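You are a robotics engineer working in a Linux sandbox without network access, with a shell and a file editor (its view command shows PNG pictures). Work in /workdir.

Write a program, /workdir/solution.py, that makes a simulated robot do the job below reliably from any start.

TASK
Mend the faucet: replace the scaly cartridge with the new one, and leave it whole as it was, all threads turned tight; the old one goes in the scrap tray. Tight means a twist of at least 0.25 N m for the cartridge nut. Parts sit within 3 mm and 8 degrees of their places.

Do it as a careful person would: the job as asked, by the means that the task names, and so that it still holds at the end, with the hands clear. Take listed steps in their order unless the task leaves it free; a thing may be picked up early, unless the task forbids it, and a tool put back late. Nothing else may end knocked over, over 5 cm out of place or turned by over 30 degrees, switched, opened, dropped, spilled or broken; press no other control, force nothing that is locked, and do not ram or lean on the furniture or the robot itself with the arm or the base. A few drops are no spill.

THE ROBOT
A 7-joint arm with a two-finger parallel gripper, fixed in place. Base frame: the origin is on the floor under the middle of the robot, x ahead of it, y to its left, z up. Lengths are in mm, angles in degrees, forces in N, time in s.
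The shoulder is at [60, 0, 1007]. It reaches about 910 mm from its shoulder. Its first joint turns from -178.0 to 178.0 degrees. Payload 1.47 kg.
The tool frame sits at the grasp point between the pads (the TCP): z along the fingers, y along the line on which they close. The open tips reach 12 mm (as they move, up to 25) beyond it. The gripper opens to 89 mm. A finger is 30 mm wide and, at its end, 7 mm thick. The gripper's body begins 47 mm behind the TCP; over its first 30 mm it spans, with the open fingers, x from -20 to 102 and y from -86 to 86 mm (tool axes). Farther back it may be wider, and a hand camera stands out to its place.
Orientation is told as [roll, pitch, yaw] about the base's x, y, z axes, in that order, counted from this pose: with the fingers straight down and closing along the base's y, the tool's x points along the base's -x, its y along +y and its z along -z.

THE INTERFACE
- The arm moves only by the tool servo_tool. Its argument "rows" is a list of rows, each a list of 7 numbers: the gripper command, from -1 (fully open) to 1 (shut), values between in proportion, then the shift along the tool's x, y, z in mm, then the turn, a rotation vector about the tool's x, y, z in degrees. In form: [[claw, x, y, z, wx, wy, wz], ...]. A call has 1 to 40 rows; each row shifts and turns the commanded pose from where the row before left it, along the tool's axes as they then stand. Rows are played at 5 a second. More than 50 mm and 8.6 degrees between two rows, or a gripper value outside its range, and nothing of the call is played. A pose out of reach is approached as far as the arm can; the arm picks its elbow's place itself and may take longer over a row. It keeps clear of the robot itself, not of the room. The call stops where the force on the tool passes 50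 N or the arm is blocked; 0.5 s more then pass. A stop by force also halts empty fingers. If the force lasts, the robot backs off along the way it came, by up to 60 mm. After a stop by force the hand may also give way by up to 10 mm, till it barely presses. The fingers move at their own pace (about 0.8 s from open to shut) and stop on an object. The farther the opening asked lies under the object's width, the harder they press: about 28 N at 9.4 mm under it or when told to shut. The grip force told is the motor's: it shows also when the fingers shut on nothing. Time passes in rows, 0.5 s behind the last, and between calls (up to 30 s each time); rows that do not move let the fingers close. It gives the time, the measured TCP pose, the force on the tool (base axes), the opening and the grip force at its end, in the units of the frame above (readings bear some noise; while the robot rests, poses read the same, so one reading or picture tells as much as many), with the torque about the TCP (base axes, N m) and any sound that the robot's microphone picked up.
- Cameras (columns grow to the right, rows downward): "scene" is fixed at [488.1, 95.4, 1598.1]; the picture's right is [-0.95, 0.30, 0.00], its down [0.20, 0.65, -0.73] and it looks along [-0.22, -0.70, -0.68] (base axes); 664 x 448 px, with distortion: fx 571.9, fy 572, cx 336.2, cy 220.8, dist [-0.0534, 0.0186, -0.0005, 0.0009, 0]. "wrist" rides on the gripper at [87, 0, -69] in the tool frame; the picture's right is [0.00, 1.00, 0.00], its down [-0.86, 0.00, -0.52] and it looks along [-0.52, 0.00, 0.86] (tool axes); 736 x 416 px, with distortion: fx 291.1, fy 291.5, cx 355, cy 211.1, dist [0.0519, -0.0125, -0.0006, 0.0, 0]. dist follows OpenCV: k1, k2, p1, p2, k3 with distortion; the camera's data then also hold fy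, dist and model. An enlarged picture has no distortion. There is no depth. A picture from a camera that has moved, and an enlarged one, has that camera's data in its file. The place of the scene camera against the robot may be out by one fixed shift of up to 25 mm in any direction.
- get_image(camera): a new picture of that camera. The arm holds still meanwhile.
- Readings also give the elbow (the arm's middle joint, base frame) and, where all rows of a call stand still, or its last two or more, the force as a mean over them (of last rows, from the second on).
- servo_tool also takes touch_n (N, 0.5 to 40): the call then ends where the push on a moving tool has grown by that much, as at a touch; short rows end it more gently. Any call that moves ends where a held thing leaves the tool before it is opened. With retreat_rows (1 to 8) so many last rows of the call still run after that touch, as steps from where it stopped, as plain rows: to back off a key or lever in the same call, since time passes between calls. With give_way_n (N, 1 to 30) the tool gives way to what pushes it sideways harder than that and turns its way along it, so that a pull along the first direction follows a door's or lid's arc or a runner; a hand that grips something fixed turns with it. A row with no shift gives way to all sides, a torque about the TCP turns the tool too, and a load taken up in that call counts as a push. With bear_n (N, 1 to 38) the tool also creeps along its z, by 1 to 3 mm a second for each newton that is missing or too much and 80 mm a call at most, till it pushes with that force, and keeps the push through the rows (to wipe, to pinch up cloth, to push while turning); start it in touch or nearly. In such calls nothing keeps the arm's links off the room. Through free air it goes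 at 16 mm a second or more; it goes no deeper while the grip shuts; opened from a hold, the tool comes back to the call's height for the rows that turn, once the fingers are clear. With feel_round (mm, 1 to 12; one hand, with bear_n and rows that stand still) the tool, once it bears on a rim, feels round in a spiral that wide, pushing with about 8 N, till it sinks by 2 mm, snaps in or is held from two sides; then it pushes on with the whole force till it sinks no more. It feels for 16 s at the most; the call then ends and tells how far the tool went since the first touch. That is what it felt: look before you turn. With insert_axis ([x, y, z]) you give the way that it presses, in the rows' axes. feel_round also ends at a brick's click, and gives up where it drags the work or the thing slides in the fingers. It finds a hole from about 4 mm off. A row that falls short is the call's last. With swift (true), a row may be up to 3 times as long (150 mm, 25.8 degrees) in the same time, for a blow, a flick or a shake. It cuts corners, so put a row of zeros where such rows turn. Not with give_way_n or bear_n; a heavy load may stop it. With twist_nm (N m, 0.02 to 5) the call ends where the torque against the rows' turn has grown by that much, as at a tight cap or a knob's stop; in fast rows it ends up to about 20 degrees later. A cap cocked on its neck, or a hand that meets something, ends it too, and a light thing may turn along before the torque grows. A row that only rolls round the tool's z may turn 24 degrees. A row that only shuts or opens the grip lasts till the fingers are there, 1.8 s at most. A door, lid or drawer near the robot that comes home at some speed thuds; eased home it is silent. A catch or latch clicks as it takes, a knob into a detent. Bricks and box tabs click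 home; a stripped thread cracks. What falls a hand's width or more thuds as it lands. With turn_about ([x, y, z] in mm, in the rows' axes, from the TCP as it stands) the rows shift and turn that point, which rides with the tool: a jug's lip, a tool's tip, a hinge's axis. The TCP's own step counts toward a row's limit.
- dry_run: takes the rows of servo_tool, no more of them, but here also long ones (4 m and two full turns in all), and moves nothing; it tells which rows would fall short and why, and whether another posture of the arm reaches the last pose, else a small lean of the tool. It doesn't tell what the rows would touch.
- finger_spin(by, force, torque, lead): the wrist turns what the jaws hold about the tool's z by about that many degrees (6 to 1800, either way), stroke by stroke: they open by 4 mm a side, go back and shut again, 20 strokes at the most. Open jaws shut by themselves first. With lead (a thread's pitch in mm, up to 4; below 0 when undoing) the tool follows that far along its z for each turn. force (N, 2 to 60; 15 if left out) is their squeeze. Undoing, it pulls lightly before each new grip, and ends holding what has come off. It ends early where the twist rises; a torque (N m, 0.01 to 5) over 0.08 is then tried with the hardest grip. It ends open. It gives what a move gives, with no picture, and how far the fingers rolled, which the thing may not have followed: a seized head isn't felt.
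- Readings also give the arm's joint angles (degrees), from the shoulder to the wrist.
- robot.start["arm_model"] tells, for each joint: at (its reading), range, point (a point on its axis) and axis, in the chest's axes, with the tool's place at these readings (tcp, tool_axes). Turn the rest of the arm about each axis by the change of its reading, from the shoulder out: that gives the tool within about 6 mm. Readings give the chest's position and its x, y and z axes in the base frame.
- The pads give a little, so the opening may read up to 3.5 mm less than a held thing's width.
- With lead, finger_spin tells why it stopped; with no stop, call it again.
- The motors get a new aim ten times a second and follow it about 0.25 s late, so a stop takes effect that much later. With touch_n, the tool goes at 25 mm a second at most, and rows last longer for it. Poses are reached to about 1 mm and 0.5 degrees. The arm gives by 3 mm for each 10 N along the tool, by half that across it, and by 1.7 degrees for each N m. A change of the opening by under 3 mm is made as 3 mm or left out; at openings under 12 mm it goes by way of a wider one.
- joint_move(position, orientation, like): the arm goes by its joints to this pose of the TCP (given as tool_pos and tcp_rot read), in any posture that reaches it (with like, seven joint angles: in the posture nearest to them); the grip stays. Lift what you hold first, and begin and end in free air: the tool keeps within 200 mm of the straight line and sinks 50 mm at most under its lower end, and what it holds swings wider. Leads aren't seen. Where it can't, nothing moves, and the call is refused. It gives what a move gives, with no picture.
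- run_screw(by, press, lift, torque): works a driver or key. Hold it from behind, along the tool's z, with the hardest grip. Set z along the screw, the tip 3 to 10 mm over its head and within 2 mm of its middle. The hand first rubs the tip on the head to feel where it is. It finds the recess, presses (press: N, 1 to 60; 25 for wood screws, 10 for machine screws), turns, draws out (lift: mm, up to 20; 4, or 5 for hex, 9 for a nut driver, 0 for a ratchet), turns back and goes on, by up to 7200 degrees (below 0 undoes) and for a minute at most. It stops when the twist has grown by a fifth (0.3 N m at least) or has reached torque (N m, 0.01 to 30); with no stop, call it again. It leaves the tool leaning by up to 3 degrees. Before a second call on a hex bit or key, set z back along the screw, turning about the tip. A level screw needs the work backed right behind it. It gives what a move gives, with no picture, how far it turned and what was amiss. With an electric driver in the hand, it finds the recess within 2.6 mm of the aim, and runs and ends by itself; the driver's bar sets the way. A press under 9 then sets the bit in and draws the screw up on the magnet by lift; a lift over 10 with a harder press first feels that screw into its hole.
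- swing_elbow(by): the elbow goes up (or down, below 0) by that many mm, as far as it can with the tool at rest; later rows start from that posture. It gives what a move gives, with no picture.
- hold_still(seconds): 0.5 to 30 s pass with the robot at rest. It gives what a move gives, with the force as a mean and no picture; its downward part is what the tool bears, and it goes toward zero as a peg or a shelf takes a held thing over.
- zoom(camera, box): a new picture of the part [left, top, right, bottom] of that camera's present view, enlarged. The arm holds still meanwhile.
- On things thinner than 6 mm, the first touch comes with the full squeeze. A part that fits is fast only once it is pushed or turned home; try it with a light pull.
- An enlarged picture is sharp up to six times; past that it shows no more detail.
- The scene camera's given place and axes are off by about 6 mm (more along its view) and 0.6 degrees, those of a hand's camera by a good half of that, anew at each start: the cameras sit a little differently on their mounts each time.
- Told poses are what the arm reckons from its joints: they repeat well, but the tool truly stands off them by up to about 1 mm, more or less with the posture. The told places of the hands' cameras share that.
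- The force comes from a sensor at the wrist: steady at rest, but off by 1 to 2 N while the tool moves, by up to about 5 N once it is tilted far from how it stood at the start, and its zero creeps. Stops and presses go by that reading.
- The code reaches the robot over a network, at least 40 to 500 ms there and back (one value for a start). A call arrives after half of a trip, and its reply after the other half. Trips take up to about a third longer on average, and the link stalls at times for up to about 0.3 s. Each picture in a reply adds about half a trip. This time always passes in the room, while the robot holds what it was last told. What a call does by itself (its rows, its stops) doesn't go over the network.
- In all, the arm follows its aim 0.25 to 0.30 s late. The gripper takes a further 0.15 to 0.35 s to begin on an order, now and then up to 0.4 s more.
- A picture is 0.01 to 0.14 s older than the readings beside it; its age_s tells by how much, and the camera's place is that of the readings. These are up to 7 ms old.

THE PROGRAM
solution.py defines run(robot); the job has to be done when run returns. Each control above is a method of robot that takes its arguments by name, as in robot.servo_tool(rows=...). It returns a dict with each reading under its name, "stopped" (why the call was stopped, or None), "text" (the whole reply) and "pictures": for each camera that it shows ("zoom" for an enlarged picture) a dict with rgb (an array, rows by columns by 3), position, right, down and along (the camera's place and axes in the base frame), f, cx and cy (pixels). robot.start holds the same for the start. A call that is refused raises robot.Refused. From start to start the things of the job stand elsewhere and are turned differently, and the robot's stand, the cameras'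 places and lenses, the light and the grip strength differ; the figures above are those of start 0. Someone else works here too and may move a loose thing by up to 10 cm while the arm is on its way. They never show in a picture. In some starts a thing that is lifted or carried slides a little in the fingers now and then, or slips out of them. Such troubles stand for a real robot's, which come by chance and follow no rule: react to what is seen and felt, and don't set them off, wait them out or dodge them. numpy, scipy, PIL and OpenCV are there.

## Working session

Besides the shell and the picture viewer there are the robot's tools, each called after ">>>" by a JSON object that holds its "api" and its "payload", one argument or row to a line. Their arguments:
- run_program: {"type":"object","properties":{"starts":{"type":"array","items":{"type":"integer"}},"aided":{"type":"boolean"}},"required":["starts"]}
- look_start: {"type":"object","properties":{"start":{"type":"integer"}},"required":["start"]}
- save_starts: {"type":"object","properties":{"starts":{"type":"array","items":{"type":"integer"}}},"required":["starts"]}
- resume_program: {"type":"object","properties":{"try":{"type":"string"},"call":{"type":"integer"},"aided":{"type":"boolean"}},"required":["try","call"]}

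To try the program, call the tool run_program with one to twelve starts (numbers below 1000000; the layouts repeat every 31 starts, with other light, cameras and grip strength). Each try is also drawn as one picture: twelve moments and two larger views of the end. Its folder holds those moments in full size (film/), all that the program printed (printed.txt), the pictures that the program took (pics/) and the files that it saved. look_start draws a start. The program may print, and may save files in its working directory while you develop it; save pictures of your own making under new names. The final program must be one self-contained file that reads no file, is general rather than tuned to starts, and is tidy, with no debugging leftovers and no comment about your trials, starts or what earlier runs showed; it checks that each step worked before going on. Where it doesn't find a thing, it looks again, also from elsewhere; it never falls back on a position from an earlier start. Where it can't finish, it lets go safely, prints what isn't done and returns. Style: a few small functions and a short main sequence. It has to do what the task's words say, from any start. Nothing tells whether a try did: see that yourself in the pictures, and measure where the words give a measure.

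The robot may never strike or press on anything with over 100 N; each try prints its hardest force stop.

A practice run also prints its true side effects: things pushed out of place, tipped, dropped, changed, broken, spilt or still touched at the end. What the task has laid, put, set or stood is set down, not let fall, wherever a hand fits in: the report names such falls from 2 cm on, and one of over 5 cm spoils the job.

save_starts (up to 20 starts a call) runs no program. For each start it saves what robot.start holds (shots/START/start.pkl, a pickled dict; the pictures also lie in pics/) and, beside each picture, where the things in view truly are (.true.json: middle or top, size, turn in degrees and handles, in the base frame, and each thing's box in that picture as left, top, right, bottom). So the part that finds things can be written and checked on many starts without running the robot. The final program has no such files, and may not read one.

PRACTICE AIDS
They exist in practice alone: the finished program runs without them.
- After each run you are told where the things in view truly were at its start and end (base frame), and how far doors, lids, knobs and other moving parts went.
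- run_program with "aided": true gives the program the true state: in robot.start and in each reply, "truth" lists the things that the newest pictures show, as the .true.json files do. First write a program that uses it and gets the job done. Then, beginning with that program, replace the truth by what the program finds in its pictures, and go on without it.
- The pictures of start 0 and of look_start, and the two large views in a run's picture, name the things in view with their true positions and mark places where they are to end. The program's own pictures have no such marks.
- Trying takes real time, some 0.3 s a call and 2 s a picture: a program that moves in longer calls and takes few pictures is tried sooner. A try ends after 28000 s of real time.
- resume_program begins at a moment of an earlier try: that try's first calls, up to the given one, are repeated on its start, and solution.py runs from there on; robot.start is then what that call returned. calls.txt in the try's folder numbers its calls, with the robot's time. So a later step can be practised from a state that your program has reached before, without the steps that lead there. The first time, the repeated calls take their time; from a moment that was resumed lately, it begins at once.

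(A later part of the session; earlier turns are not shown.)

```bash
cd /workdir && ls && wc -l src/* && cat src/a_core.py src/b_view.py src/c_arm.py
```

```text
dev
pics
runs
shots
solution.py
src
start0
  146 src/a_core.py
   96 src/b_view.py
   88 src/c_arm.py
   84 src/d_survey.py
  145 src/e_model.py
   84 src/f_parts.py
   89 src/g_counter.py
  208 src/h_job.py
  323 src/i_hands.py
 1263 total
from functools import cached_property, lru_cache
from itertools import product

import cv2
import numpy as np
from scipy.ndimage import map_coordinates, maximum_filter1d
from scipy.optimize import least_squares
from scipy.spatial import ConvexHull
from scipy.spatial.transform import Rotation

# Lengths are in mm, angles in degrees. A pose is a 4 x 4 matrix in the base frame.
UP = np.array([0.0, 0.0, 1.0])
FINGERS_DOWN = np.diag([-1.0, 1.0, -1.0, 1.0])
SHOULDER = np.array([60.0, 0.0, 1007.0])
DIRECTIONS = 12


class Trouble(Exception):
    """A step did not work out and may be tried again."""


# ---------------------------------------------------------------- geometry

def shift(x=0.0, y=0.0, z=0.0):
    pose = np.eye(4)
    pose[:3, 3] = x, y, z
    return pose


def turn(roll=0.0, pitch=0.0, yaw=0.0):
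    pose = np.eye(4)
    pose[:3, :3] = Rotation.from_euler('xyz', [roll, pitch, yaw], degrees=True).as_matrix()
    return pose


def twist(vector):
    """The pose given by a shift and a rotation vector."""
    pose = shift(*vector[:3])
    pose[:3, :3] = Rotation.from_rotvec(vector[3:], degrees=True).as_matrix()
    return pose


def inv(pose):
    return np.linalg.inv(pose)


def apply(pose, points):
    return points @ pose[:3, :3].T + pose[:3, 3]


def place(pose):
    return pose[:3, 3].copy()


def unit(vectors):
    return vectors / (np.linalg.norm(vectors, axis=-1, keepdims=True) + 1e-9)


def heading(vector):
    return np.degrees(np.arctan2(vector[1], vector[0]))


def wrap(angle, period=360.0):
    return (angle + period / 2) % period - period / 2


def slant(pose):
    """The angle between a pose's z and straight up."""
    return np.degrees(np.arccos(np.clip(pose[2, 2], -1, 1)))


def raised(pose, height):
    return shift(z=height) @ pose


def lattice(*ranges):
    return np.array(list(product(*ranges)), float)


def bearing(point):
    return heading(point - SHOULDER)


def tool_at(point, swing=0.0, lean=0.0):
    """A tool pose. At swing 0 the camera is on the side away from the base; lean raises that side."""
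    return shift(*point) @ turn(0, lean, bearing(point) + 180 + swing) @ FINGERS_DOWN


def stretch(tool):
    """By how much a tool pose lies beyond the arm's comfortable reach."""
    wrist = place(tool) - 247 * tool[:3, 2] - SHOULDER
    along = wrist @ tool[:3, 2]
    return np.hypot(along, np.sqrt(max(wrist @ wrist - along ** 2, 0)) - 76) - 636


def within_reach(tool):
    """The tool pose, with the fingers leaning outward as far as it takes to reach it."""
    point, side = place(tool), turn(yaw=bearing(place(tool)))[:3, 1]
    for angle in range(0, 60, 2):
        leaning = shift(*point) @ twist([0, 0, 0, *(-angle * side)]) @ shift(*-point) @ tool
        if stretch(leaning) <= 0:
            return leaning
    raise Trouble('a place is out of reach')


def angles_of(tool, swing=0.0):
    """Roll, pitch and yaw, with the yaw unwrapped to lie nearest to the given swing of the wrist."""
    angles = Rotation.from_matrix((tool @ FINGERS_DOWN)[:3, :3]).as_euler('xyz', degrees=True)
    middle = bearing(place(tool)) + 180 + swing
    angles[2] = middle + wrap(angles[2] - middle)
    return angles


def swing_of(tool):
    return angles_of(tool)[2] - bearing(place(tool)) - 180


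def tool_from(state):
    return shift(*state[:3]) @ turn(*state[3:]) @ FINGERS_DOWN


def finger_reach(opening):
    return np.interp(opening, [24, 35, 44, 50, 58, 70, 89], [24.7, 24.2, 23.2, 22.6, 21, 18, 12])


def finger_boxes(opening):
    """The fingers and their links as boxes (x, y and z ranges) in the tool frame."""
    tip, half = finger_reach(opening), opening / 2
    boxes = [((-15.5, 15.5), (half, half + 7.5), (tip - 42, tip)),
             ((-10, 10), (half, half + 14), (tip - 42, tip - 9)),
             ((-16, 16), (half, half + 18), (tip - 56, tip - 40)),
             ((-14, 14), (half, half + 34), (-90, tip - 56)),
             ((-7, 7), (half, half + 51), (-90, tip - 68))]
    return [(x, (side * y[0], side * y[1]), z) for x, y, z in boxes for side in (-1, 1)]


@lru_cache(maxsize=None)
def hand_points(opening):
    """Points all over the fingers, the palm, the camera and the wrist, in the tool frame."""
    boxes = finger_boxes(opening) + [
        ((-26, 26), (-52, 52), (-85, -47)), ((-38, 38), (-52, 52), (-225, -85)), ((-58, -30), (-28, 28), (-122, -84)),
        ((76, 104), (-14, 14), (-100, -66)), ((38, 110), (-14, 14), (-130, -88)), ((-85, 85), (-85, 85), (-300, -225))]
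    return np.concatenate([lattice(*(np.linspace(*span, int(np.clip(np.ptp(span) / 6 + 2, 2, 8))) for span in box))
                           for box in boxes])


# ---------------------------------------------------------------- pictures

def camera_pose(picture):
    pose = shift(*picture['position'])
    pose[:3, :3] = np.c_[picture['right'], picture['down'], picture['along']]
    return pose


class View:
    """An undistorted picture with its camera; mount corrects the hand camera's seat on the tool."""

    def __init__(self, picture, tool=np.eye(4), opening=None, mount=np.eye(4), tint=1.0):
        self.focal = np.array([picture['f'], picture.get('fy') or picture['f']])
        self.middle = np.array([picture['cx'], picture['cy']])
        self.rgb = np.ascontiguousarray(picture['rgb'])
        if picture.get('dist') is not None:
            lens = np.r_[np.c_[np.diag(self.focal), self.middle], [[0, 0, 1]]]
            maps = cv2.initUndistortRectifyMap(lens, np.array(picture['dist'], float), None, lens,
                                               self.rgb.shape[1::-1], cv2.CV_32FC1)
            self.rgb = cv2.remap(self.rgb, *maps, cv2.INTER_LINEAR, borderMode=cv2.BORDER_REPLICATE)
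        self.tool, self.opening, self.tint, self.told = tool, opening, tint, inv(tool) @ camera_pose(picture)
        self.remount(mount)

    def remount(self, mount):
        self.pose = self.tool @ mount @ self.told
        self.eye, self.inverse = place(self.pose), inv(self.pose)

    def project(self, points):
        local = apply(self.inverse, points)
        return self.focal * local[..., :2] / np.maximum(local[..., 2:], 1.0) + self.middle

    def rays(self, pixels):
        flat = (pixels - self.middle) / self.focal
        return unit(np.concatenate([flat, np.ones_like(flat[..., :1])], -1) @ self.pose[:3, :3].T)

    def on_level(self, pixels, z):
        rays = self.rays(pixels)
        return self.eye + rays * (z - self.eye[2]) / np.minimum(rays[..., 2:], -1e-3)

    def scale(self, point):
        """Pixels per mm at a point."""
        return self.focal[0] / max(apply(self.inverse, point)[2], 1.0)

    def pixels(self):
        return np.dstack(np.meshgrid(*map(np.arange, self.rgb.shape[1::-1])))

    @cached_property
    def colours(self):
        """Which pixels have which colour, once the camera's cast is taken out."""
        red, green, blue = (cv2.GaussianBlur(self.rgb, (0, 0), 0.8) / self.tint + 10).transpose(2, 0, 1)
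        return {'red': (red > 1.35 * green) & (red > 1.3 * blue) & (green < 1.2 * blue) & (blue < 1.3 * green),
                'blue': (blue > 1.45 * red) & (blue > 1.15 * green),
                'brass': (green > 1.3 * blue) & (red > 1.05 * green) & (red < 1.7 * green)}

    def blobs(self, colour):
        """The middles and areas of the patches of a colour."""
        _, _, stats, middles = cv2.connectedComponentsWithStats(self.colours[colour].astype(np.uint8))
        return list(zip(middles[1:], stats[1:, cv2.CC_STAT_AREA]))

    @cached_property
    def gaps(self):
        """For each of the edge directions, every pixel's squared distance to the nearest such edge."""
        smooth = cv2.GaussianBlur(self.rgb.astype(np.float32), (0, 0), 0.9)
        slopes = np.stack([cv2.Sobel(smooth, -1, 1, 0), cv2.Sobel(smooth, -1, 0, 1)])
        strength = np.hypot(*slopes)
        across, down = np.take_along_axis(slopes, strength.argmax(axis=2)[None, ..., None], 3)[..., 0]
        noise = np.clip(np.percentile(strength.max(axis=2), 25), 3, 9)
        edges = cv2.Canny((4 * across).astype(np.int16), (4 * down).astype(np.int16),
                          4 * 2.2 * noise, 4 * 4 * noise, L2gradient=True) > 0
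        angles, maps = np.degrees(np.arctan2(across, -down)), []
        for direction in np.arange(DIRECTIONS) * 180 / DIRECTIONS:
            along = edges & (np.abs(wrap(angles - direction, 180)) < 17)
            _, labels, stats, _ = cv2.connectedComponentsWithStats(along.astype(np.uint8))
            along &= stats[labels, cv2.CC_STAT_AREA] >= 4
            maps.append(np.minimum(cv2.distanceTransform((~along).astype(np.uint8), cv2.DIST_L2, 0), 200) ** 2)
        return np.array(maps)

    @cached_property
    def unhidden(self):
        """Which pixels the fingers leave free."""
        free = np.ones(self.rgb.shape[:2], np.uint8)
        for box in finger_boxes(self.opening) if self.opening is not None else ():
            corners = self.project(apply(self.tool, lattice(*box)))
            cv2.fillConvexPoly(free, cv2.convexHull(corners.astype(np.int32)), 0)
        return cv2.erode(free, np.ones((5, 5), np.uint8), borderValue=0) > 0

    def sample(self, image, pixels, *layer):
        """The image at the nearest pixels."""
        column, row = np.moveaxis(np.clip(pixels + 0.5, 0, np.array(image.shape[:-3:-1]) - 1).astype(int), -1, 0)
        return image[(*layer, row, column)]

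    def directions(self, points, tangents):
        step = self.project(points + tangents) - self.project(points)
        return np.round(np.arctan2(step[..., 1], step[..., 0]) / np.pi * DIRECTIONS).astype(int) % DIRECTIONS


# ---------------------------------------------------------------- arm

class Arm:
    """Moves the tool along poses and keeps the newest readings."""

    def __init__(self, robot):
        self.robot, self.claw, self.mount = robot, -1.0, np.eye(4)
        self.note(robot.start)
        self.wide = robot.start['pictures']['wrist']
        self.camera = inv(self.tool) @ camera_pose(self.wide)
        colours = self.wide['rgb'].reshape(-1, 3) + 1.0
        self.tint = np.median(colours / colours[:, 1:2], axis=0)

    def note(self, reply):
        self.reply, self.opening = reply, reply['gripper_width']
        self.tool = tool_from([*reply['tool_pos'], *reply['tcp_rot']])
        return reply

    def state(self):
        return np.r_[place(self.tool), angles_of(self.tool, -self.reply['joint angles'][6])]

    def rows(self, poses, step):
        rows, start, last = [], self.state(), self.tool
        for pose in poses:
            goal = np.r_[place(pose), angles_of(pose)]
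            change = goal - start
            count = int(max(np.linalg.norm(change[:3]) / step, np.linalg.norm(change[3:]) / 8)) + 1
            for k in range(1, count + 1):
                now = tool_from(start + change * k / count)
                row = inv(last) @ now
                spin = Rotation.from_matrix(row[:3, :3]).as_rotvec(degrees=True)
                rows.append([self.claw, *place(row).tolist(), *spin.tolist()])
                last = now
            start = goal
        return rows

    def move(self, *poses, step=30.0, **options):
        """Goes through the poses; tells why it stopped early, if it did."""
        rows = self.rows(poses, step) + [[self.claw] + [0.0] * 6]
        for k in range(0, len(rows), 40):
            reply = self.note(self.robot.servo_tool(rows=rows[k:k + 40], **options))
            if reply['stopped'] or 'out of reach' in reply['text']:
                return reply['stopped'] or 'out of reach'
        return None

    def unwind(self, toward):
        """Brings the arm into a plain posture, high up and facing a point."""
        side = bearing(toward)
        high = tool_at(SHOULDER + turn(yaw=side)[:3, 0] * 450 + 170 * UP, 0, 10)
        try:
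            self.note(self.robot.joint_move(position=place(high).tolist(), orientation=wrap(angles_of(high)).tolist(),
                                            like=[side, 0, 0, 100, 0, 90, 0]))
        except self.robot.Refused:
            self.move(high)

    def grip(self, opening):
        self.claw = float(np.clip(1 - 2 * opening / 89, -1, 1))
        self.note(self.robot.servo_tool(rows=[[self.claw] + [0.0] * 6]))

    def wait(self, seconds):
        self.note(self.robot.hold_still(seconds=seconds))

    def feel_round(self):
        """Feels for the hole with a load that has come to rest on a rim."""
        self.note(self.robot.servo_tool(rows=[[self.claw] + [0.0] * 6] * 2, bear_n=6, feel_round=3))

    def spin(self, **options):
        """Turns what is between the fingers stroke by stroke, till that ends by itself; tells why it did."""
        for _ in range(4):
            if self.note(self.robot.finger_spin(force=30, **options))['stopped']:
                return self.reply['stopped']
        return 'it turns without end'

    def look(self, point=None, radius=None):
        """A picture of the hand camera: all of it, or the surroundings of a point, enlarged."""
        if point is None:
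            picture = self.robot.get_image(camera='wrist')['pictures']['wrist']
        else:
            size = np.array(self.wide['rgb'].shape[1::-1], float)
            local = apply(inv(self.tool @ self.mount @ self.camera), point)
            middle = self.wide['f'] * local[:2] / local[2] + (self.wide['cx'], self.wide['cy'])
            half = size / 2 * np.clip(self.wide['f'] * radius / abs(local[2]) / (size[1] / 2), 1 / 6, 0.9)
            middle = np.clip(middle, half, size - half)
            box = np.r_[middle - half, middle + half].round().astype(int).tolist()
            picture = self.robot.zoom(camera='wrist', box=box)['pictures']['zoom']
        return View(picture, self.tool, self.opening, self.mount, self.tint)
```

```bash
cd /workdir && cat src/d_survey.py src/e_model.py src/f_parts.py src/g_counter.py
```

```text
# ---------------------------------------------------------------- survey

def speckled_spots(view, level):
    """The places within reach that look most like granite, if they lie at that level; best first."""
    grey = np.log(view.rgb.mean(axis=2, dtype=np.float32) + 20)
    grain = cv2.blur(np.abs(grey - cv2.GaussianBlur(grey, (0, 0), 2)), (5, 5))
    grain = cv2.GaussianBlur(cv2.erode(grain, np.ones((9, 9), np.uint8)), (0, 0), 12)
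    points = view.on_level(view.pixels(), level)
    grain[np.linalg.norm(points - SHOULDER, axis=2) > 850] = 0
    while grain.max() > 0:
        spot = points[np.unravel_index(grain.argmax(), grain.shape)]
        grain[np.linalg.norm(points - spot, axis=2) < 150] = 0
        yield spot


def find_dots(view, near):
    """The pixels of the red and the blue dot on the handle, or None."""
    size, expected = 5 * view.scale(near), view.project(near)
    round_ones = [[blob for blob in view.blobs(colour) if 0.1 < blob[1] / size ** 2 < 2.5]
                  for colour in ('red', 'blue')]
    pairs = [np.array([red, blue]) for red, a in round_ones[0] for blue, b in round_ones[1]
             if 0.5 < a / b < 2 and 1.1 < np.linalg.norm(red - blue) / (a * b) ** 0.25 < 3.6]
    return min(pairs, key=lambda pair: np.linalg.norm(pair[0] - expected), default=None)


def calibrate(sightings, guess):
    """The dots' places and the hand camera's true seat that fit all sightings, and the misfit in mm."""
    def misfit(values):
        errors = []
        for view, pixels in sightings:
            view.remount(twist(values[6:]))
            errors.append(np.cross(guess + values[:6].reshape(2, 3) - view.eye, view.rays(pixels)))
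        return np.r_[np.ravel(errors), 0.2 * values[6:] / [3, 3, 3, 0.4, 0.4, 0.4]]

    values = least_squares(misfit, np.zeros(12)).x
    values = least_squares(misfit, values, loss='cauchy', f_scale=0.5).x
    return guess + values[:6].reshape(2, 3), twist(values[6:]), np.median(np.abs(misfit(values)[:-6]))


def sight_handle(arm, slab):
    """Looks at a slab from high up, from several sides; gives the rough place of the dots on the handle."""
    sightings = []
    for swing in (-60, 60, 0, -110, 110):
        arm.move(within_reach(tool_at(slab + 280 * UP, swing, 10)))
        slab = next(speckled_spots(arm.look(), slab[2]))
        view = arm.look(slab + 140 * UP, 80)
        pixels = find_dots(view, slab + 140 * UP)
        if pixels is None:
            continue
        for earlier in sightings:
            dots, _, error = calibrate([earlier, (view, pixels)], slab)
            if error < 1 and 7 < np.linalg.norm(dots[0] - dots[1]) < 13:
                return dots.mean(axis=0)
        sightings.append((view, pixels))
    return None


def survey(arm):
    """Finds the handle and calibrates the hand camera on it. Gives its dots and views of the counter."""
    scene = View(arm.robot.start['pictures']['scene'])
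    for slab in speckled_spots(scene, SHOULDER[2] - 150):
        arm.unwind(slab)
        top = sight_handle(arm, slab)
        if top is not None:
            break
    else:
        raise Trouble('the faucet was not found')
    sightings, views = [], []
    for swing, height, lean in ((135, 45, 0), (90, 100, 0), (45, 45, 0), (0, 70, 30), (0, 100, 0),
                                (-45, 45, 0), (-90, 100, 0), (-135, 45, 0)):
        arm.move(within_reach(tool_at(top + height * UP, swing, lean)))
        views.append(arm.look())
        close = arm.look(top, 35)
        pixels = find_dots(close, top)
        if pixels is not None:
            sightings.append((close, pixels))
    dots, arm.mount, error = calibrate(sightings, top)
    if len(sightings) < 4 or error > 1:
        raise Trouble('the hand camera could not be calibrated')
    for view in views:
        view.remount(arm.mount)
    return dots, views


# ---------------------------------------------------------------- shapes and their fitting to pictures

def line_points(start, end, gap=2.0):
    """Points along a straight edge, each with the edge's direction."""
    count = max(1, round(np.linalg.norm(end - start) / gap))
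    shares = (np.arange(count)[:, None] + 0.5) / count
    return np.c_[start + shares * (end - start), np.tile(unit(end - start), (count, 1))]


def circle_points(radius, z, x=0.0, y=0.0, gap=2.0):
    angles = np.linspace(0, 2 * np.pi, max(8, round(2 * np.pi * radius / gap)), endpoint=False)
    cos, sin = np.cos(angles), np.sin(angles)
    return np.c_[x + radius * cos, y + radius * sin, z + 0 * cos, -sin, cos, 0 * cos]


class Shape:
    """A turned body about z, by its outer and inner profiles of (radius, z), with prisms (two rims each) added.

    marks are further lines on it; soft lists the heights of corners that are too round to show as an edge.
    """

    def __init__(self, outer, inner=(), prisms=(), marks=(), soft=()):
        self.outer, self.inner = np.array(outer, float), np.array(inner, float).reshape(-1, 2)
        edges = [circle_points(radius, z) for radius, z in (*outer, *inner) if radius > 0 and z not in soft] + list(marks)
        prisms = [np.array(prism, float) for prism in prisms]
        for prism in prisms:
            edges += [line_points(*ends) for ends in zip(*prism)]
            edges += [line_points(*ends) for rim in prism for ends in zip(rim, np.roll(rim, 1, axis=0))]
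        self.faces = [np.unique(ConvexHull(prism.reshape(-1, 3)).equations.round(4), axis=0) for prism in prisms]
        self.edges = np.concatenate(edges)
        self.height = self.edges[:, 2].max()
        self.middle = self.height / 2 * UP

    def contains(self, points, margin=0.25):
        radius, z = np.hypot(points[..., 0], points[..., 1]), points[..., 2]
        solid = radius < np.interp(z, *self.outer.T[::-1], left=0, right=0) - margin
        for faces in self.faces:
            solid |= (points @ faces[:, :3].T + faces[:, 3]).max(axis=-1) < -margin
        if len(self.inner):
            solid &= radius > np.interp(z, *self.inner.T[::-1], left=-1, right=-1) + margin
        return solid

    @cached_property
    def filling(self):
        """Points in the body, close enough together to cover the cells of the counter's map."""
        low, high = self.edges[:, :3].min(axis=0), self.edges[:, :3].max(axis=0)
        points = np.mgrid[tuple(slice(a, b, 1.9) for a, b in zip(low, high))].reshape(3, -1).T
        return np.r_[points[self.contains(points, 0)], self.edges[:, :3]]

    def outline(self, eye):
        """The edges and the flanks that show as seen from the eye, be they hidden or not."""
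        lines, across = [self.edges], max(np.hypot(eye[0], eye[1]), 1e-3)
        for (r0, z0), (r1, z1) in zip(self.outer, self.outer[1:]):
            if z1 - z0 > 3 and abs(r1 - r0) < 1 and across > r0 > 0:
                for angle in np.arctan2(eye[1], eye[0]) + np.array([-1, 1]) * np.arccos(r0 / across):
                    side = np.array([np.cos(angle), np.sin(angle), 0])
                    lines.append(line_points(r0 * side + z0 * UP, r1 * side + z1 * UP, 1.5))
        return np.concatenate(lines)


def visible_edges(bodies, view, others=()):
    """Points and directions, in the base frame, of the edges of (shape, pose) bodies that a view should show."""
    points, tangents = [], []
    for shape, pose in bodies:
        outline = shape.outline(apply(inv(pose), view.eye))
        points.append(apply(pose, outline[:, :3]))
        tangents.append(outline[:, 3:] @ pose[:3, :3].T)
    points, tangents = np.concatenate(points), np.concatenate(tangents)
    rays = unit(view.eye - points)
    sight = points[:, None] + rays[:, None] * np.geomspace(0.9, 100, 36)[:, None]
    # Foreshortened edges are thinned out, so that each counts by its length in the picture.
    seen = np.linalg.norm(np.cross(rays, tangents), axis=1) > np.arange(len(points)) * 0.618 % 1
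    for shape, pose in (*bodies, *others):
        seen[seen] = ~shape.contains(apply(inv(pose), sight[seen])).any(axis=1)
    return points[seen], tangents[seen]


def edge_offsets(view, points, tangents):
    """For model edge points: the way across each edge, the offset to the picture's edge and the gap, in mm."""
    across, pixel = unit(np.cross(points - view.eye, tangents)), 1 / view.scale(points.mean(axis=0))
    layers, gaps = view.directions(points, tangents), []
    for side in (-1, 0, 1):
        column, row = view.project(points + side * pixel * across).T
        gaps.append(map_coordinates(view.gaps, [layers, row, column], order=1, mode='nearest'))
    return across, (gaps[0] - gaps[2]) / 4 * pixel, np.sqrt(gaps[1]) * pixel, pixel


def refine(bodies, views, spread, coarse=3.0, others=()):
    """Moves bodies as one till their edges lie on those in the views. Gives the motion and the share that fits.

    spread tells how far they may be off: in x, y and z, and turned about these axes.
    """
    middle = apply(bodies[0][1], bodies[0][0].middle)
    motion, total = np.eye(4), np.zeros(6)
    stiffness = np.diag(np.asarray(spread, float) ** -2)
    for stage, blur in enumerate(np.repeat(np.geomspace(coarse, 0.3, 5), 4)):
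        if stage % 8 == 0:
            moved = [(shape, motion @ pose) for shape, pose in bodies]
            edges, since = [visible_edges(moved, view, others) for view in views], inv(motion)
        matrix, vector, hits, count = stiffness.copy(), -stiffness @ total, 0.0, 0.0
        for view, (points, tangents) in zip(views, edges):
            points, tangents = apply(motion @ since, points), tangents @ (motion @ since)[:3, :3].T
            seen = view.sample(view.unhidden, view.project(points))
            count += max(seen.sum(), 0.5 * len(points), 80)
            if seen.any():
                across, offset, gap, pixel = edge_offsets(view, points[seen], tangents[seen])
                width = max(blur, pixel)
                weights = np.exp(-0.5 * (gap / width) ** 2)
                slope = np.c_[across, np.radians(np.cross(points[seen] - middle - total[:3], across))]
                matrix += slope.T * weights @ slope / (4 * width ** 2)
                vector += slope.T * weights @ offset / (4 * width ** 2)
                hits += weights.sum()
        total += np.linalg.solve(matrix, vector)
        motion = shift(*middle) @ twist(total) @ shift(*-middle)
    return motion, hits / count


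def scan(part, view, attitudes, points, others):
    """Tries a part in all attitudes at all points. Gives its likeliest poses, refined, with their fits; best first."""
    scale = view.scale(points.mean(axis=0))
    near = np.exp(-view.gaps / (2 * (3 * scale) ** 2))
    near -= 0.8 * np.array([cv2.blur(layer, (int(30 * scale) + 1,) * 2) for layer in near])
    near *= view.unhidden
    tiles = np.unique((points[:, :2] - points[:, :2].min(axis=0)) // 130, axis=0, return_inverse=True)[1].ravel()
    tried = []
    for attitude, tile in product(attitudes, np.unique(tiles)):
        spots = points[tiles == tile]
        pose, moves = shift(*spots.mean(axis=0)) @ attitude, (spots - spots.mean(axis=0))[:, None]
        edges, tangents = visible_edges([(part.shape, pose)], view)
        edges, tangents = edges[::len(edges) // 70 + 1], tangents[::len(edges) // 70 + 1]
        scores = view.sample(near, view.project(edges + moves), view.directions(edges, tangents)).mean(axis=1)
        for colour, marks in part.colours.items():
            scores += 0.2 * view.sample(view.colours[colour], view.project(apply(pose, marks) + moves)).mean(axis=1)
        tried.append((scores.max(), shift(*moves[scores.argmax(), 0]) @ pose))
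    tried.sort(key=lambda entry: -entry[0])
    return sorted((settle(part, pose, view, others) for _, pose in tried[:14]), key=lambda entry: -entry[0])


def settle(part, pose, view, others):
    """How well a part fits a view near a pose, and where exactly."""
    motion, fit = refine([(part.shape, pose)], [view], (5, 5, 4, 10, 10, 15), others=others)
    pose = motion @ pose
    return fit, pose


# ---------------------------------------------------------------- the parts of the faucet

def bar(x0, x1, half, bottom, top, rise=0.0):
    return [[(x, -half, bottom + z), (x, half, bottom + z), (x, half, top + z), (x, -half, top + z)]
            for x, z in ((x0, 0), (x1, rise))]


def hexagon(corner, bottom, top):
    return [[(*(corner * turn(yaw=angle)[:2, 0]), z) for angle in range(0, 360, 60)] for z in (bottom, top)]


DOTS = np.array([5.9, 0.0, 26.7])
HANDLE_SHAPE = Shape([(21.8, 0.4), (21.8, 20.3), (20.5, 24.3), (0, 27)], [(5.5, 0.4), (5.5, 19)],
                     [bar(19, 87, 9.4, 15.3, 22.2, 7.1)], [circle_points(2.45, DOTS[2], DOTS[0], y) for y in (-4.9, 4.9)])
RING_SHAPE = Shape([(24.1, 0.2), (24.3, 11.8), (23.85, 15.6)], [(22, 0.2), (22, 12.8), (13.1, 12.9), (13, 15.6)])
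NUT_SHAPE = Shape([(18.9, 0.2), (18.9, 8.8)], [(13.5, 0.2), (12.9, 20.1)], [hexagon(20.5, 9.2, 20.1)])
CARTRIDGE_SHAPE = Shape([(17.3, 1.8), (17.3, 8), (17.3, 32.6), (12.4, 32.7), (12.4, 55.5), (11.3, 56.5), (4.9, 56.6),
                         (4.9, 79), (4, 79.9)], soft=(55.5, 79))
NECK = [(23.9, 122), (23.5, 132)], [(17.6, 88), (17.6, 121), (19, 122), (19.4, 131), (20.4, 132)]
NECK_SHAPE = Shape([(23.9, 100), *NECK[0]], NECK[1], soft=(88, 100))
BODY_SHAPE = Shape([(23.9, 33), *NECK[0]], NECK[1], [bar(22, 111, 11, 71, 85.5, 15), bar(-60, 110, 60, 0, 28)])
TRAY_SHAPE = Shape([(0, 0), (0, 1)], prisms=[bar(-50, 50, 45, 0, 4), bar(-50, -46, 45, 0, 22), bar(46, 50, 45, 0, 22),
                                             *(np.add(bar(-50, 50, 2, 0, 22), (0, y, 0)) for y in (-43, 43))])
SLAB_TOP, THREAD_START = 28.0, 130.0


class Part:
    """A loose thing and its last known pose.

    seat: its height on the faucet; width and zone: what the pads close on, and between which heights;
    period: the turn about its axis after which it looks the same (0 if round); rests: rolls in which it can lie.
    """

    def __init__(self, name, shape, seat=0.0, width=0.0, zone=(0, 0), period=0, rests=(0,), **colours):
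        self.name, self.shape, self.seat, self.width, self.zone = name, shape, seat, width, zone
        self.period, self.rests, self.pose = period, rests, None
        self.colours = {colour: circle_points(*ring, gap=12)[:, :3] for colour, ring in colours.items()}

    @property
    def body(self):
        return self.shape, self.pose

    @property
    def middle(self):
        return apply(self.pose, self.shape.middle)

    @property
    def lies(self):
        return abs(self.pose[2, 2]) < 0.77

    @property
    def span(self):
        """The width between the pads when it is gripped in its present attitude."""
        return self.width if self.pose[2, 2] > 0.77 else max(self.width, 2 * self.shape.outer[0, 0])

    def corners(self, pose=None):
        return apply(self.pose if pose is None else pose, self.shape.edges[:, :3])

    def lying_attitudes(self):
        """The ways in which it can rest on a level surface, with its middle over the origin."""
        for roll in self.rests:
            rest = turn(roll) @ shift(*-self.shape.middle)
            rest = raised(rest, -self.corners(rest)[:, 2].min())
            for yaw in range(0, 360 if roll % 180 else self.period or 1, 15):
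                yield turn(yaw=yaw) @ rest

    def crooked_attitudes(self):
        """Attitudes near its last one, about its middle."""
        last = shift(*-self.middle) @ self.pose
        tilts = [np.eye(4)] + [turn(yaw=way) @ turn(tilt) @ turn(yaw=-way)
                               for tilt in (14, 28, 44) for way in range(0, 360, 45)]
        spins = range(0, self.period or 1, 15)
        return [tilt @ last @ turn(yaw=spin) for tilt, spin in product(tilts, spins)
                if spin < 60 and self.period < 360 or spin == 0 or tilt is tilts[0]]


def make_parts():
    return (Part('the handle', HANDLE_SHAPE, 149.5, 43.7, (2, 21), 360, (0, 180, 90, -90)),
            Part('the cover ring', RING_SHAPE, 132, 48.8, (2, 15), 0, (0, 180, 90)),
            Part('the cartridge nut', NUT_SHAPE, 122.5, 35.7, (10, 20), 60, (0, 180, 95), brass=(16, 12)),
            Part('the old cartridge', CARTRIDGE_SHAPE, 90.4, 24.8, (34, 55), 0, (0, 90), brass=(2, 72)),
            Part('the new cartridge', CARTRIDGE_SHAPE, 90.4, 24.8, (34, 55), 0, (0, 90), brass=(2, 72), blue=(14, 20)))


# ---------------------------------------------------------------- the counter

def plain_counter(view, faucet):
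    """The pixels of bare counter: smooth, colourless and joined to the faucet's surroundings."""
    colours = np.log(cv2.GaussianBlur(view.rgb, (0, 0), 1.3) / view.tint + 15).astype(np.float32)
    slope = np.hypot(cv2.Sobel(colours, -1, 1, 0), cv2.Sobel(colours, -1, 0, 1)).max(axis=2)
    plain = (slope < 0.17) & (np.ptp(colours, axis=2) < 0.25) & view.unhidden
    plain = cv2.morphologyEx(plain.astype(np.uint8), cv2.MORPH_OPEN, np.ones((7, 7), np.uint8))
    count, labels = cv2.connectedComponents(plain, connectivity=4)
    around = view.sample(labels, view.project(apply(faucet, circle_points(125, 0, 24)[:, :3])))
    return ((np.bincount(around, minlength=count) >= 12) & (np.arange(count) > 0))[labels]


def speckles(view, faucet, margin=0):
    """The pattern that a view shows in the plane of the slab's top: one pixel a mm, along the faucet's axes."""
    x, y = np.meshgrid(np.arange(-57 - margin, 108 + margin), np.arange(-57 - margin, 58 + margin))
    pixels = view.project(apply(faucet, np.dstack([x, y, 0 * x + SLAB_TOP]))).astype(np.float32)
    grey = cv2.remap(np.log(view.rgb.mean(axis=2, dtype=np.float32) + 20), pixels, None, cv2.INTER_LINEAR)
    grain = cv2.GaussianBlur(grey, (0, 0), 1) - cv2.GaussianBlur(grey, (0, 0), 3)
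    return np.tanh(grain / 0.06) * view.sample(view.unhidden, pixels)


def match_slab(view, faucet, pattern):
    """How well the slab's pattern is found again in a view, and the faucet's pose then."""
    def attempt(pose, margin):
        scores = cv2.matchTemplate(speckles(view, pose, margin), pattern, cv2.TM_CCORR) / np.square(pattern).sum()
        row, column = np.unravel_index(scores.argmax(), scores.shape)
        return scores.max(), pose @ shift(column - margin, row - margin)

    _, pose = max((attempt(faucet @ turn(yaw=yaw), 110) for yaw in np.arange(-30, 31, 1.5)), key=lambda entry: entry[0])
    return max((attempt(pose @ turn(yaw=yaw), 3) for yaw in np.arange(-1, 1.1, 0.25)), key=lambda entry: entry[0])


def disc(radius):
    return cv2.getStructuringElement(cv2.MORPH_ELLIPSE, (2 * round(radius / Counter.CELL) + 1,) * 2)


class Counter:
    """A map of the counter around the faucet: how far its edge is, and how high other things stand on it."""

    CELL, SIZE = 3.0, 340

    def __init__(self, views, faucet):
        self.level = faucet[2, 3]
        self.corner = place(faucet) - np.array([1, 1, 0]) * self.CELL * self.SIZE / 2
        self.points = self.corner + self.CELL * np.mgrid[:self.SIZE, :self.SIZE, :1].transpose(1, 2, 3, 0)[:, :, 0]
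        masks = [plain_counter(view, faucet) for view in views]

        def votes(height):
            return sum(view.sample(mask, view.project(self.points + height * UP)).astype(int)
                       for view, mask in zip(views, masks))

        sure = cv2.morphologyEx((votes(0) >= 3).astype(np.uint8), cv2.MORPH_OPEN, disc(9))
        if not sure.any():
            raise Trouble('the counter was not made out')
        outline = cv2.fillConvexPoly(np.zeros_like(sure), cv2.convexHull(cv2.findNonZero(sure)), 1)
        self.edge = cv2.distanceTransform(outline, cv2.DIST_L2, 5) * self.CELL
        solid = cv2.morphologyEx((votes(0) < 2).astype(np.uint8), cv2.MORPH_OPEN, disc(5)) > 0
        solid &= self.edge > 12
        self.clutter = np.full(solid.shape, self.level, np.float32)
        for height in range(15, 130, 15):
            self.clutter[solid] = self.level + height
            solid &= votes(height) == 0

    def cells(self, points):
        cells = np.clip((points[..., :2] - self.corner[:2]) / self.CELL + 0.5, 0, self.SIZE - 1).astype(int)
        return cells[..., 0], cells[..., 1]

    def relief(self, bodies, margin=0, clutter=True):
        """The height of everything over each cell, with all things grown sideways by a margin."""
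        relief = self.clutter.copy() if clutter else np.full_like(self.clutter, self.level)
        for shape, pose in bodies:
            points = apply(pose, shape.filling)
            np.maximum.at(relief, self.cells(points), points[:, 2].astype(np.float32))
        return cv2.dilate(relief, disc(margin))

    def forget(self, body, margin):
        """Takes a known thing out of the clutter."""
        self.clutter[self.relief([body], margin, clutter=False) > self.level + 1] = self.level

    def room(self, relief):
        """Each cell's distance to the nearest thing."""
        return cv2.distanceTransform((relief < self.level + 3).astype(np.uint8), cv2.DIST_L2, 5) * self.CELL

    def lift(self, relief, points):
        """How far points have to rise to be clear of a relief."""
        return (relief[self.cells(points)] - points[..., 2]).max(axis=-1)
```

```bash
cd /workdir && cat src/h_job.py
```

```text
# ---------------------------------------------------------------- knowing where things are

GOOD_FIT, FAIR_FIT = 0.62, 0.5
MOST_SWING, LEANS = 140, (-35, 65)


class Bench:
    """What is known of the faucet, its parts and the tray, and the looking that keeps it up to date."""

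    def __init__(self, arm):
        self.arm, self.held, self.grasp = arm, None, None
        self.parts = self.handle, self.ring, self.nut, self.old, self.new = make_parts()
        self.faucet, self.tray = Part('the faucet', BODY_SHAPE, period=360), Part('the scrap tray', TRAY_SHAPE)

    def set_up(self):
        dots, views = survey(self.arm)
        facing = turn(yaw=heading(dots[1] - dots[0]) - 90)
        self.faucet.pose = shift(*dots.mean(axis=0)) @ facing @ shift(*-DOTS) @ shift(z=-self.handle.seat)
        for part in (self.handle, self.ring, self.nut, self.old):
            part.pose = self.seat(part)
        motion, _ = refine([self.faucet.body, self.ring.body], views, (1, 1, 0.001, 0.001, 0.001, 5), 4, [self.handle.body])
        self.move_faucet(motion)
        self.handle_turn = heading((inv(self.faucet.pose) @ facing)[:3, 0])
        self.nut.pose = self.nut.pose @ turn(yaw=30)
        self.pattern = np.mean([speckles(view, self.faucet.pose) for view in views], axis=0)
        self.counter = Counter(views, self.faucet.pose)
        self.counter.forget(self.faucet.body, 30)
        self.find_tray(views)
        self.counter.forget(self.tray.body, 45)
        self.search(self.new)
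        self.counter.forget(self.new.body, 30)

    def seat(self, part):
        return self.faucet.pose @ shift(z=part.seat)

    def on_faucet(self, part):
        x, y, z = apply(inv(self.faucet.pose), part.middle)
        return np.hypot(x, y) < 35 and z > 100

    def mounted(self):
        return [part for part in self.parts if part.pose is not None and part is not self.held and self.on_faucet(part)]

    def bodies(self, *without):
        things = (self.faucet, self.tray, *self.parts)
        return [thing.body for thing in things if thing.pose is not None and thing not in (self.held, *without)]

    def move_faucet(self, motion):
        for thing in (*self.mounted(), self.faucet):
            thing.pose = motion @ thing.pose

    def track_faucet(self, view):
        """Finds the faucet again in a wide view, as it stands free and may be moved; tells whether it was seen."""
        score, pose = match_slab(view, raised(self.faucet.pose, self.counter.level - self.faucet.pose[2, 3]), self.pattern)
        if score > 0.3:
            self.move_faucet(pose @ inv(self.faucet.pose))
        return score > 0.3

    def measure_faucet(self, view, loose):
        """Corrects the faucet's place from a close view of its neck and of the parts on it, but for a loose one."""
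        bodies = [(NECK_SHAPE, self.faucet.pose)] + [part.body for part in self.mounted() if part is not loose]
        motion, fit = refine(bodies, [view], (1.5, 1.5, 0.3, 0.001, 0.001, 0.001), 1.5, [loose.body])
        if fit > 0.4:
            self.move_faucet(motion)

    def ground(self, around, radius, gap):
        """Points on the counter or the slab around a place."""
        steps = np.arange(-radius, radius + 1, gap)
        points = around * (1, 1, 0) + lattice(steps, steps, [self.counter.level])
        x, y, _ = apply(inv(self.faucet.pose), points).T
        points[(np.abs(x - 25) < 85) & (np.abs(y) < 60), 2] += SLAB_TOP
        return points[(self.counter.edge[self.counter.cells(points)] > 0) & (np.hypot(x, y) > 30)]

    def measure(self, part, view):
        """Corrects a part's pose from a close view; tells whether it is there."""
        others = self.bodies(part)
        fits = [settle(part, part.pose, view, others)]
        if fits[0][0] < GOOD_FIT:
            steps = np.arange(-12, 13, 4)
            fits += scan(part, view, part.crooked_attitudes(), part.middle + lattice(steps, steps, steps), others)
            spots = self.ground(part.middle, 24, 4)
            if part is not self.held and not self.on_faucet(part) and len(spots):
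                fits += scan(part, view, part.lying_attitudes(), spots, others)
        fit, pose = max(fits, key=lambda entry: entry[0])
        if fit > FAIR_FIT and not self.is_other(part, pose):
            part.pose = pose
            return True
        return False

    def is_other(self, part, pose):
        """Whether a pose found for a part is really that of another one."""
        middle = apply(pose, part.shape.middle)
        return any(other is not part and other.pose is not None and not self.on_faucet(other)
                   and np.linalg.norm(other.middle - middle) < 15 for other in self.parts)

    def lookouts(self, around):
        """Takes the hand to places from which the counter around a point is seen, and gives a view from each."""
        toward = turn(yaw=bearing(around))[:3, :3]
        for ahead, aside, swing in ((-30, 0, 0), (0, 0, 100), (0, 0, -100), (-30, 220, 0), (-30, -220, 0),
                                    (130, 0, 0), (100, 200, 30), (100, -200, -30), (-60, 420, 0), (-60, -420, 0)):
            point = (around + toward @ (ahead, aside, 0)) * (1, 1, 0) + (self.counter.level + 230) * UP
            try:
                self.travel(within_reach(tool_at(point, swing, 20)))
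            except Trouble:
                continue
            yield self.arm.look()

    def search(self, part):
        """Looks for a part all around its last known place."""
        last = part.middle if part.pose is not None else place(self.faucet.pose)
        self.arm.grip(89)
        part.pose = None
        for view in self.lookouts(last):
            self.track_faucet(view)
            spots = self.ground(place(self.arm.tool), 330, 6)
            spots = spots[view.sample(view.unhidden, view.project(spots))]
            guesses = [pose for _, pose in scan(part, view, part.lying_attitudes(), spots, self.bodies())]
            guesses = [pose for k, pose in enumerate(guesses) if not self.is_other(part, pose)
                       and all(np.linalg.norm(place(pose) - place(better)) > 25 for better in guesses[:k])][:3]
            if np.linalg.norm((last - place(self.faucet.pose))[:2]) < 90:
                guesses.insert(1, raised(self.seat(part), 10))
            for part.pose in guesses:
                if self.measure(part, self.arm.look(part.middle, 55)):
                    return
            part.pose = None
        raise Trouble(f'{part.name} was not found')

    def see_tray(self, view):
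        """Finds the tray in a view as a red patch of its size on the counter."""
        _, labels, stats, _ = cv2.connectedComponentsWithStats(view.colours['red'].astype(np.uint8))
        for label in np.flatnonzero(stats[1:, cv2.CC_STAT_AREA] > 600) + 1:
            points = view.on_level(view.pixels()[labels == label], self.counter.level + 15)
            middle, sides, angle = cv2.minAreaRect(points[:, :2].astype(np.float32))
            if 80 < min(sides) and max(sides) < 122 and self.counter.edge[self.counter.cells(np.array(middle))] > 15:
                self.tray.pose = shift(*middle, self.counter.level) @ turn(yaw=angle + 90 * (sides[1] > sides[0]))
                return True
        return False

    def find_tray(self, views=()):
        last = place(self.faucet.pose if self.tray.pose is None else self.tray.pose)
        if not any(map(self.see_tray, views)) and not any(map(self.see_tray, self.lookouts(last))):
            raise Trouble('the scrap tray was not found')

    # ------------------------------------------------------------ getting about

    def load_points(self):
        """The hand and what it holds, in the tool frame."""
        hand = hand_points(round(self.arm.opening))
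        return np.r_[hand, self.held.corners(self.grasp)] if self.held else hand

    def route(self, corners, relief):
        """Poses from corner to corner that pass over everything. With a load they keep as low as that allows."""
        states = [self.arm.state()] + [np.r_[place(pose), angles_of(pose)] for pose in corners]
        states = np.concatenate([np.linspace(a, b, int(max(np.linalg.norm(b[:2] - a[:2]) / 20, abs(b - a)[3:].max() / 8)) + 2)
                                 [k > 0:] for k, (a, b) in enumerate(zip(states, states[1:]))])
        poses, points = np.array([tool_from(state) for state in states]), self.load_points()
        clear = states[:, 2] + 14 + self.counter.lift(relief, points @ poses[:, :3, :3].transpose(0, 2, 1) + states[:, None, :3])
        if self.held:
            poses[:, 2, 3] = maximum_filter1d(clear, 3)
        else:
            poses[:, 2, 3] = np.maximum(states[:, 2], max(clear.max(), min(states[[0, -1], 2].max(), self.counter.level + 130)))
        return poses

    def danger(self, poses, room):
        """How much harm it would do along a route if the load fell: more when high up, near the edge or near clutter."""
        points = poses[:, :3, 3]
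        rows = np.maximum(np.linalg.norm(np.diff(points, axis=0), axis=1) / 30, 0.7)
        cells = self.counter.cells(points[1:])
        fall = points[1:, 2] - self.counter.level - 20
        harm = np.exp(-self.counter.edge[cells] / 60) + 0.3 * np.exp(-room[cells] / 40) + 0.02
        return (rows * fall * harm).sum()

    def travel(self, goal):
        """Goes to a pose over all that is in the way, and comes down on it from above."""
        relief, start = self.counter.relief(self.bodies(), 20), self.arm.tool
        routes = [self.route([goal], relief)]
        if self.held and np.linalg.norm(place(goal) - place(start)) > 90:
            for way, radius, attitude in product(range(0, 360, 30), (115, 175), (start, goal)):
                point = apply(self.faucet.pose @ turn(yaw=way), np.array([radius, 0, 0]))
                corner = shift(*point - place(attitude)) @ attitude
                if abs(swing_of(corner)) < MOST_SWING + 15:
                    routes.append(self.route([corner, goal], relief))
            room = self.counter.room(self.counter.clutter)
            routes = [min(routes, key=lambda poses: self.danger(poses, room) + 50 * max(0, *map(stretch, poses)))]
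        poses = routes[0]
        poses[0, 2, 3], poses[-1, 2, 3] = max(poses[0, 2, 3], start[2, 3]), max(poses[-1, 2, 3], goal[2, 3])
        steps = [poses[0]]
        for before, pose in zip(poses, poses[1:]):
            rise = pose[2, 3] - before[2, 3]
            steps += [raised(before, rise), pose] if rise > 20 else [raised(pose, -rise), pose] if rise < -20 else [pose]
        self.go(*map(within_reach, steps), goal)

    def go(self, *poses, **options):
        """A move that has to arrive, or end at a touch if one is asked for. Tells whether it was a touch."""
        stopped = self.arm.move(*poses, **options)
        if self.held:
            self.held.pose = self.arm.tool @ self.grasp
            if stopped and 'left the tool' in stopped:
                self.arm.wait(1.5)
            if self.arm.opening < 0.6 * self.held.width:
                lost, self.held = self.held, None
                raise Trouble(f'{lost.name} slipped out of the fingers')
        if stopped and 'left the tool' in stopped and not self.held:
            return self.go(poses[-1], **options)
        if stopped and ('touch_n' not in options or 'left the tool' in stopped or 'reach' in stopped):
            raise Trouble(f'a move was stopped: {stopped}')
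        return bool(stopped)
```

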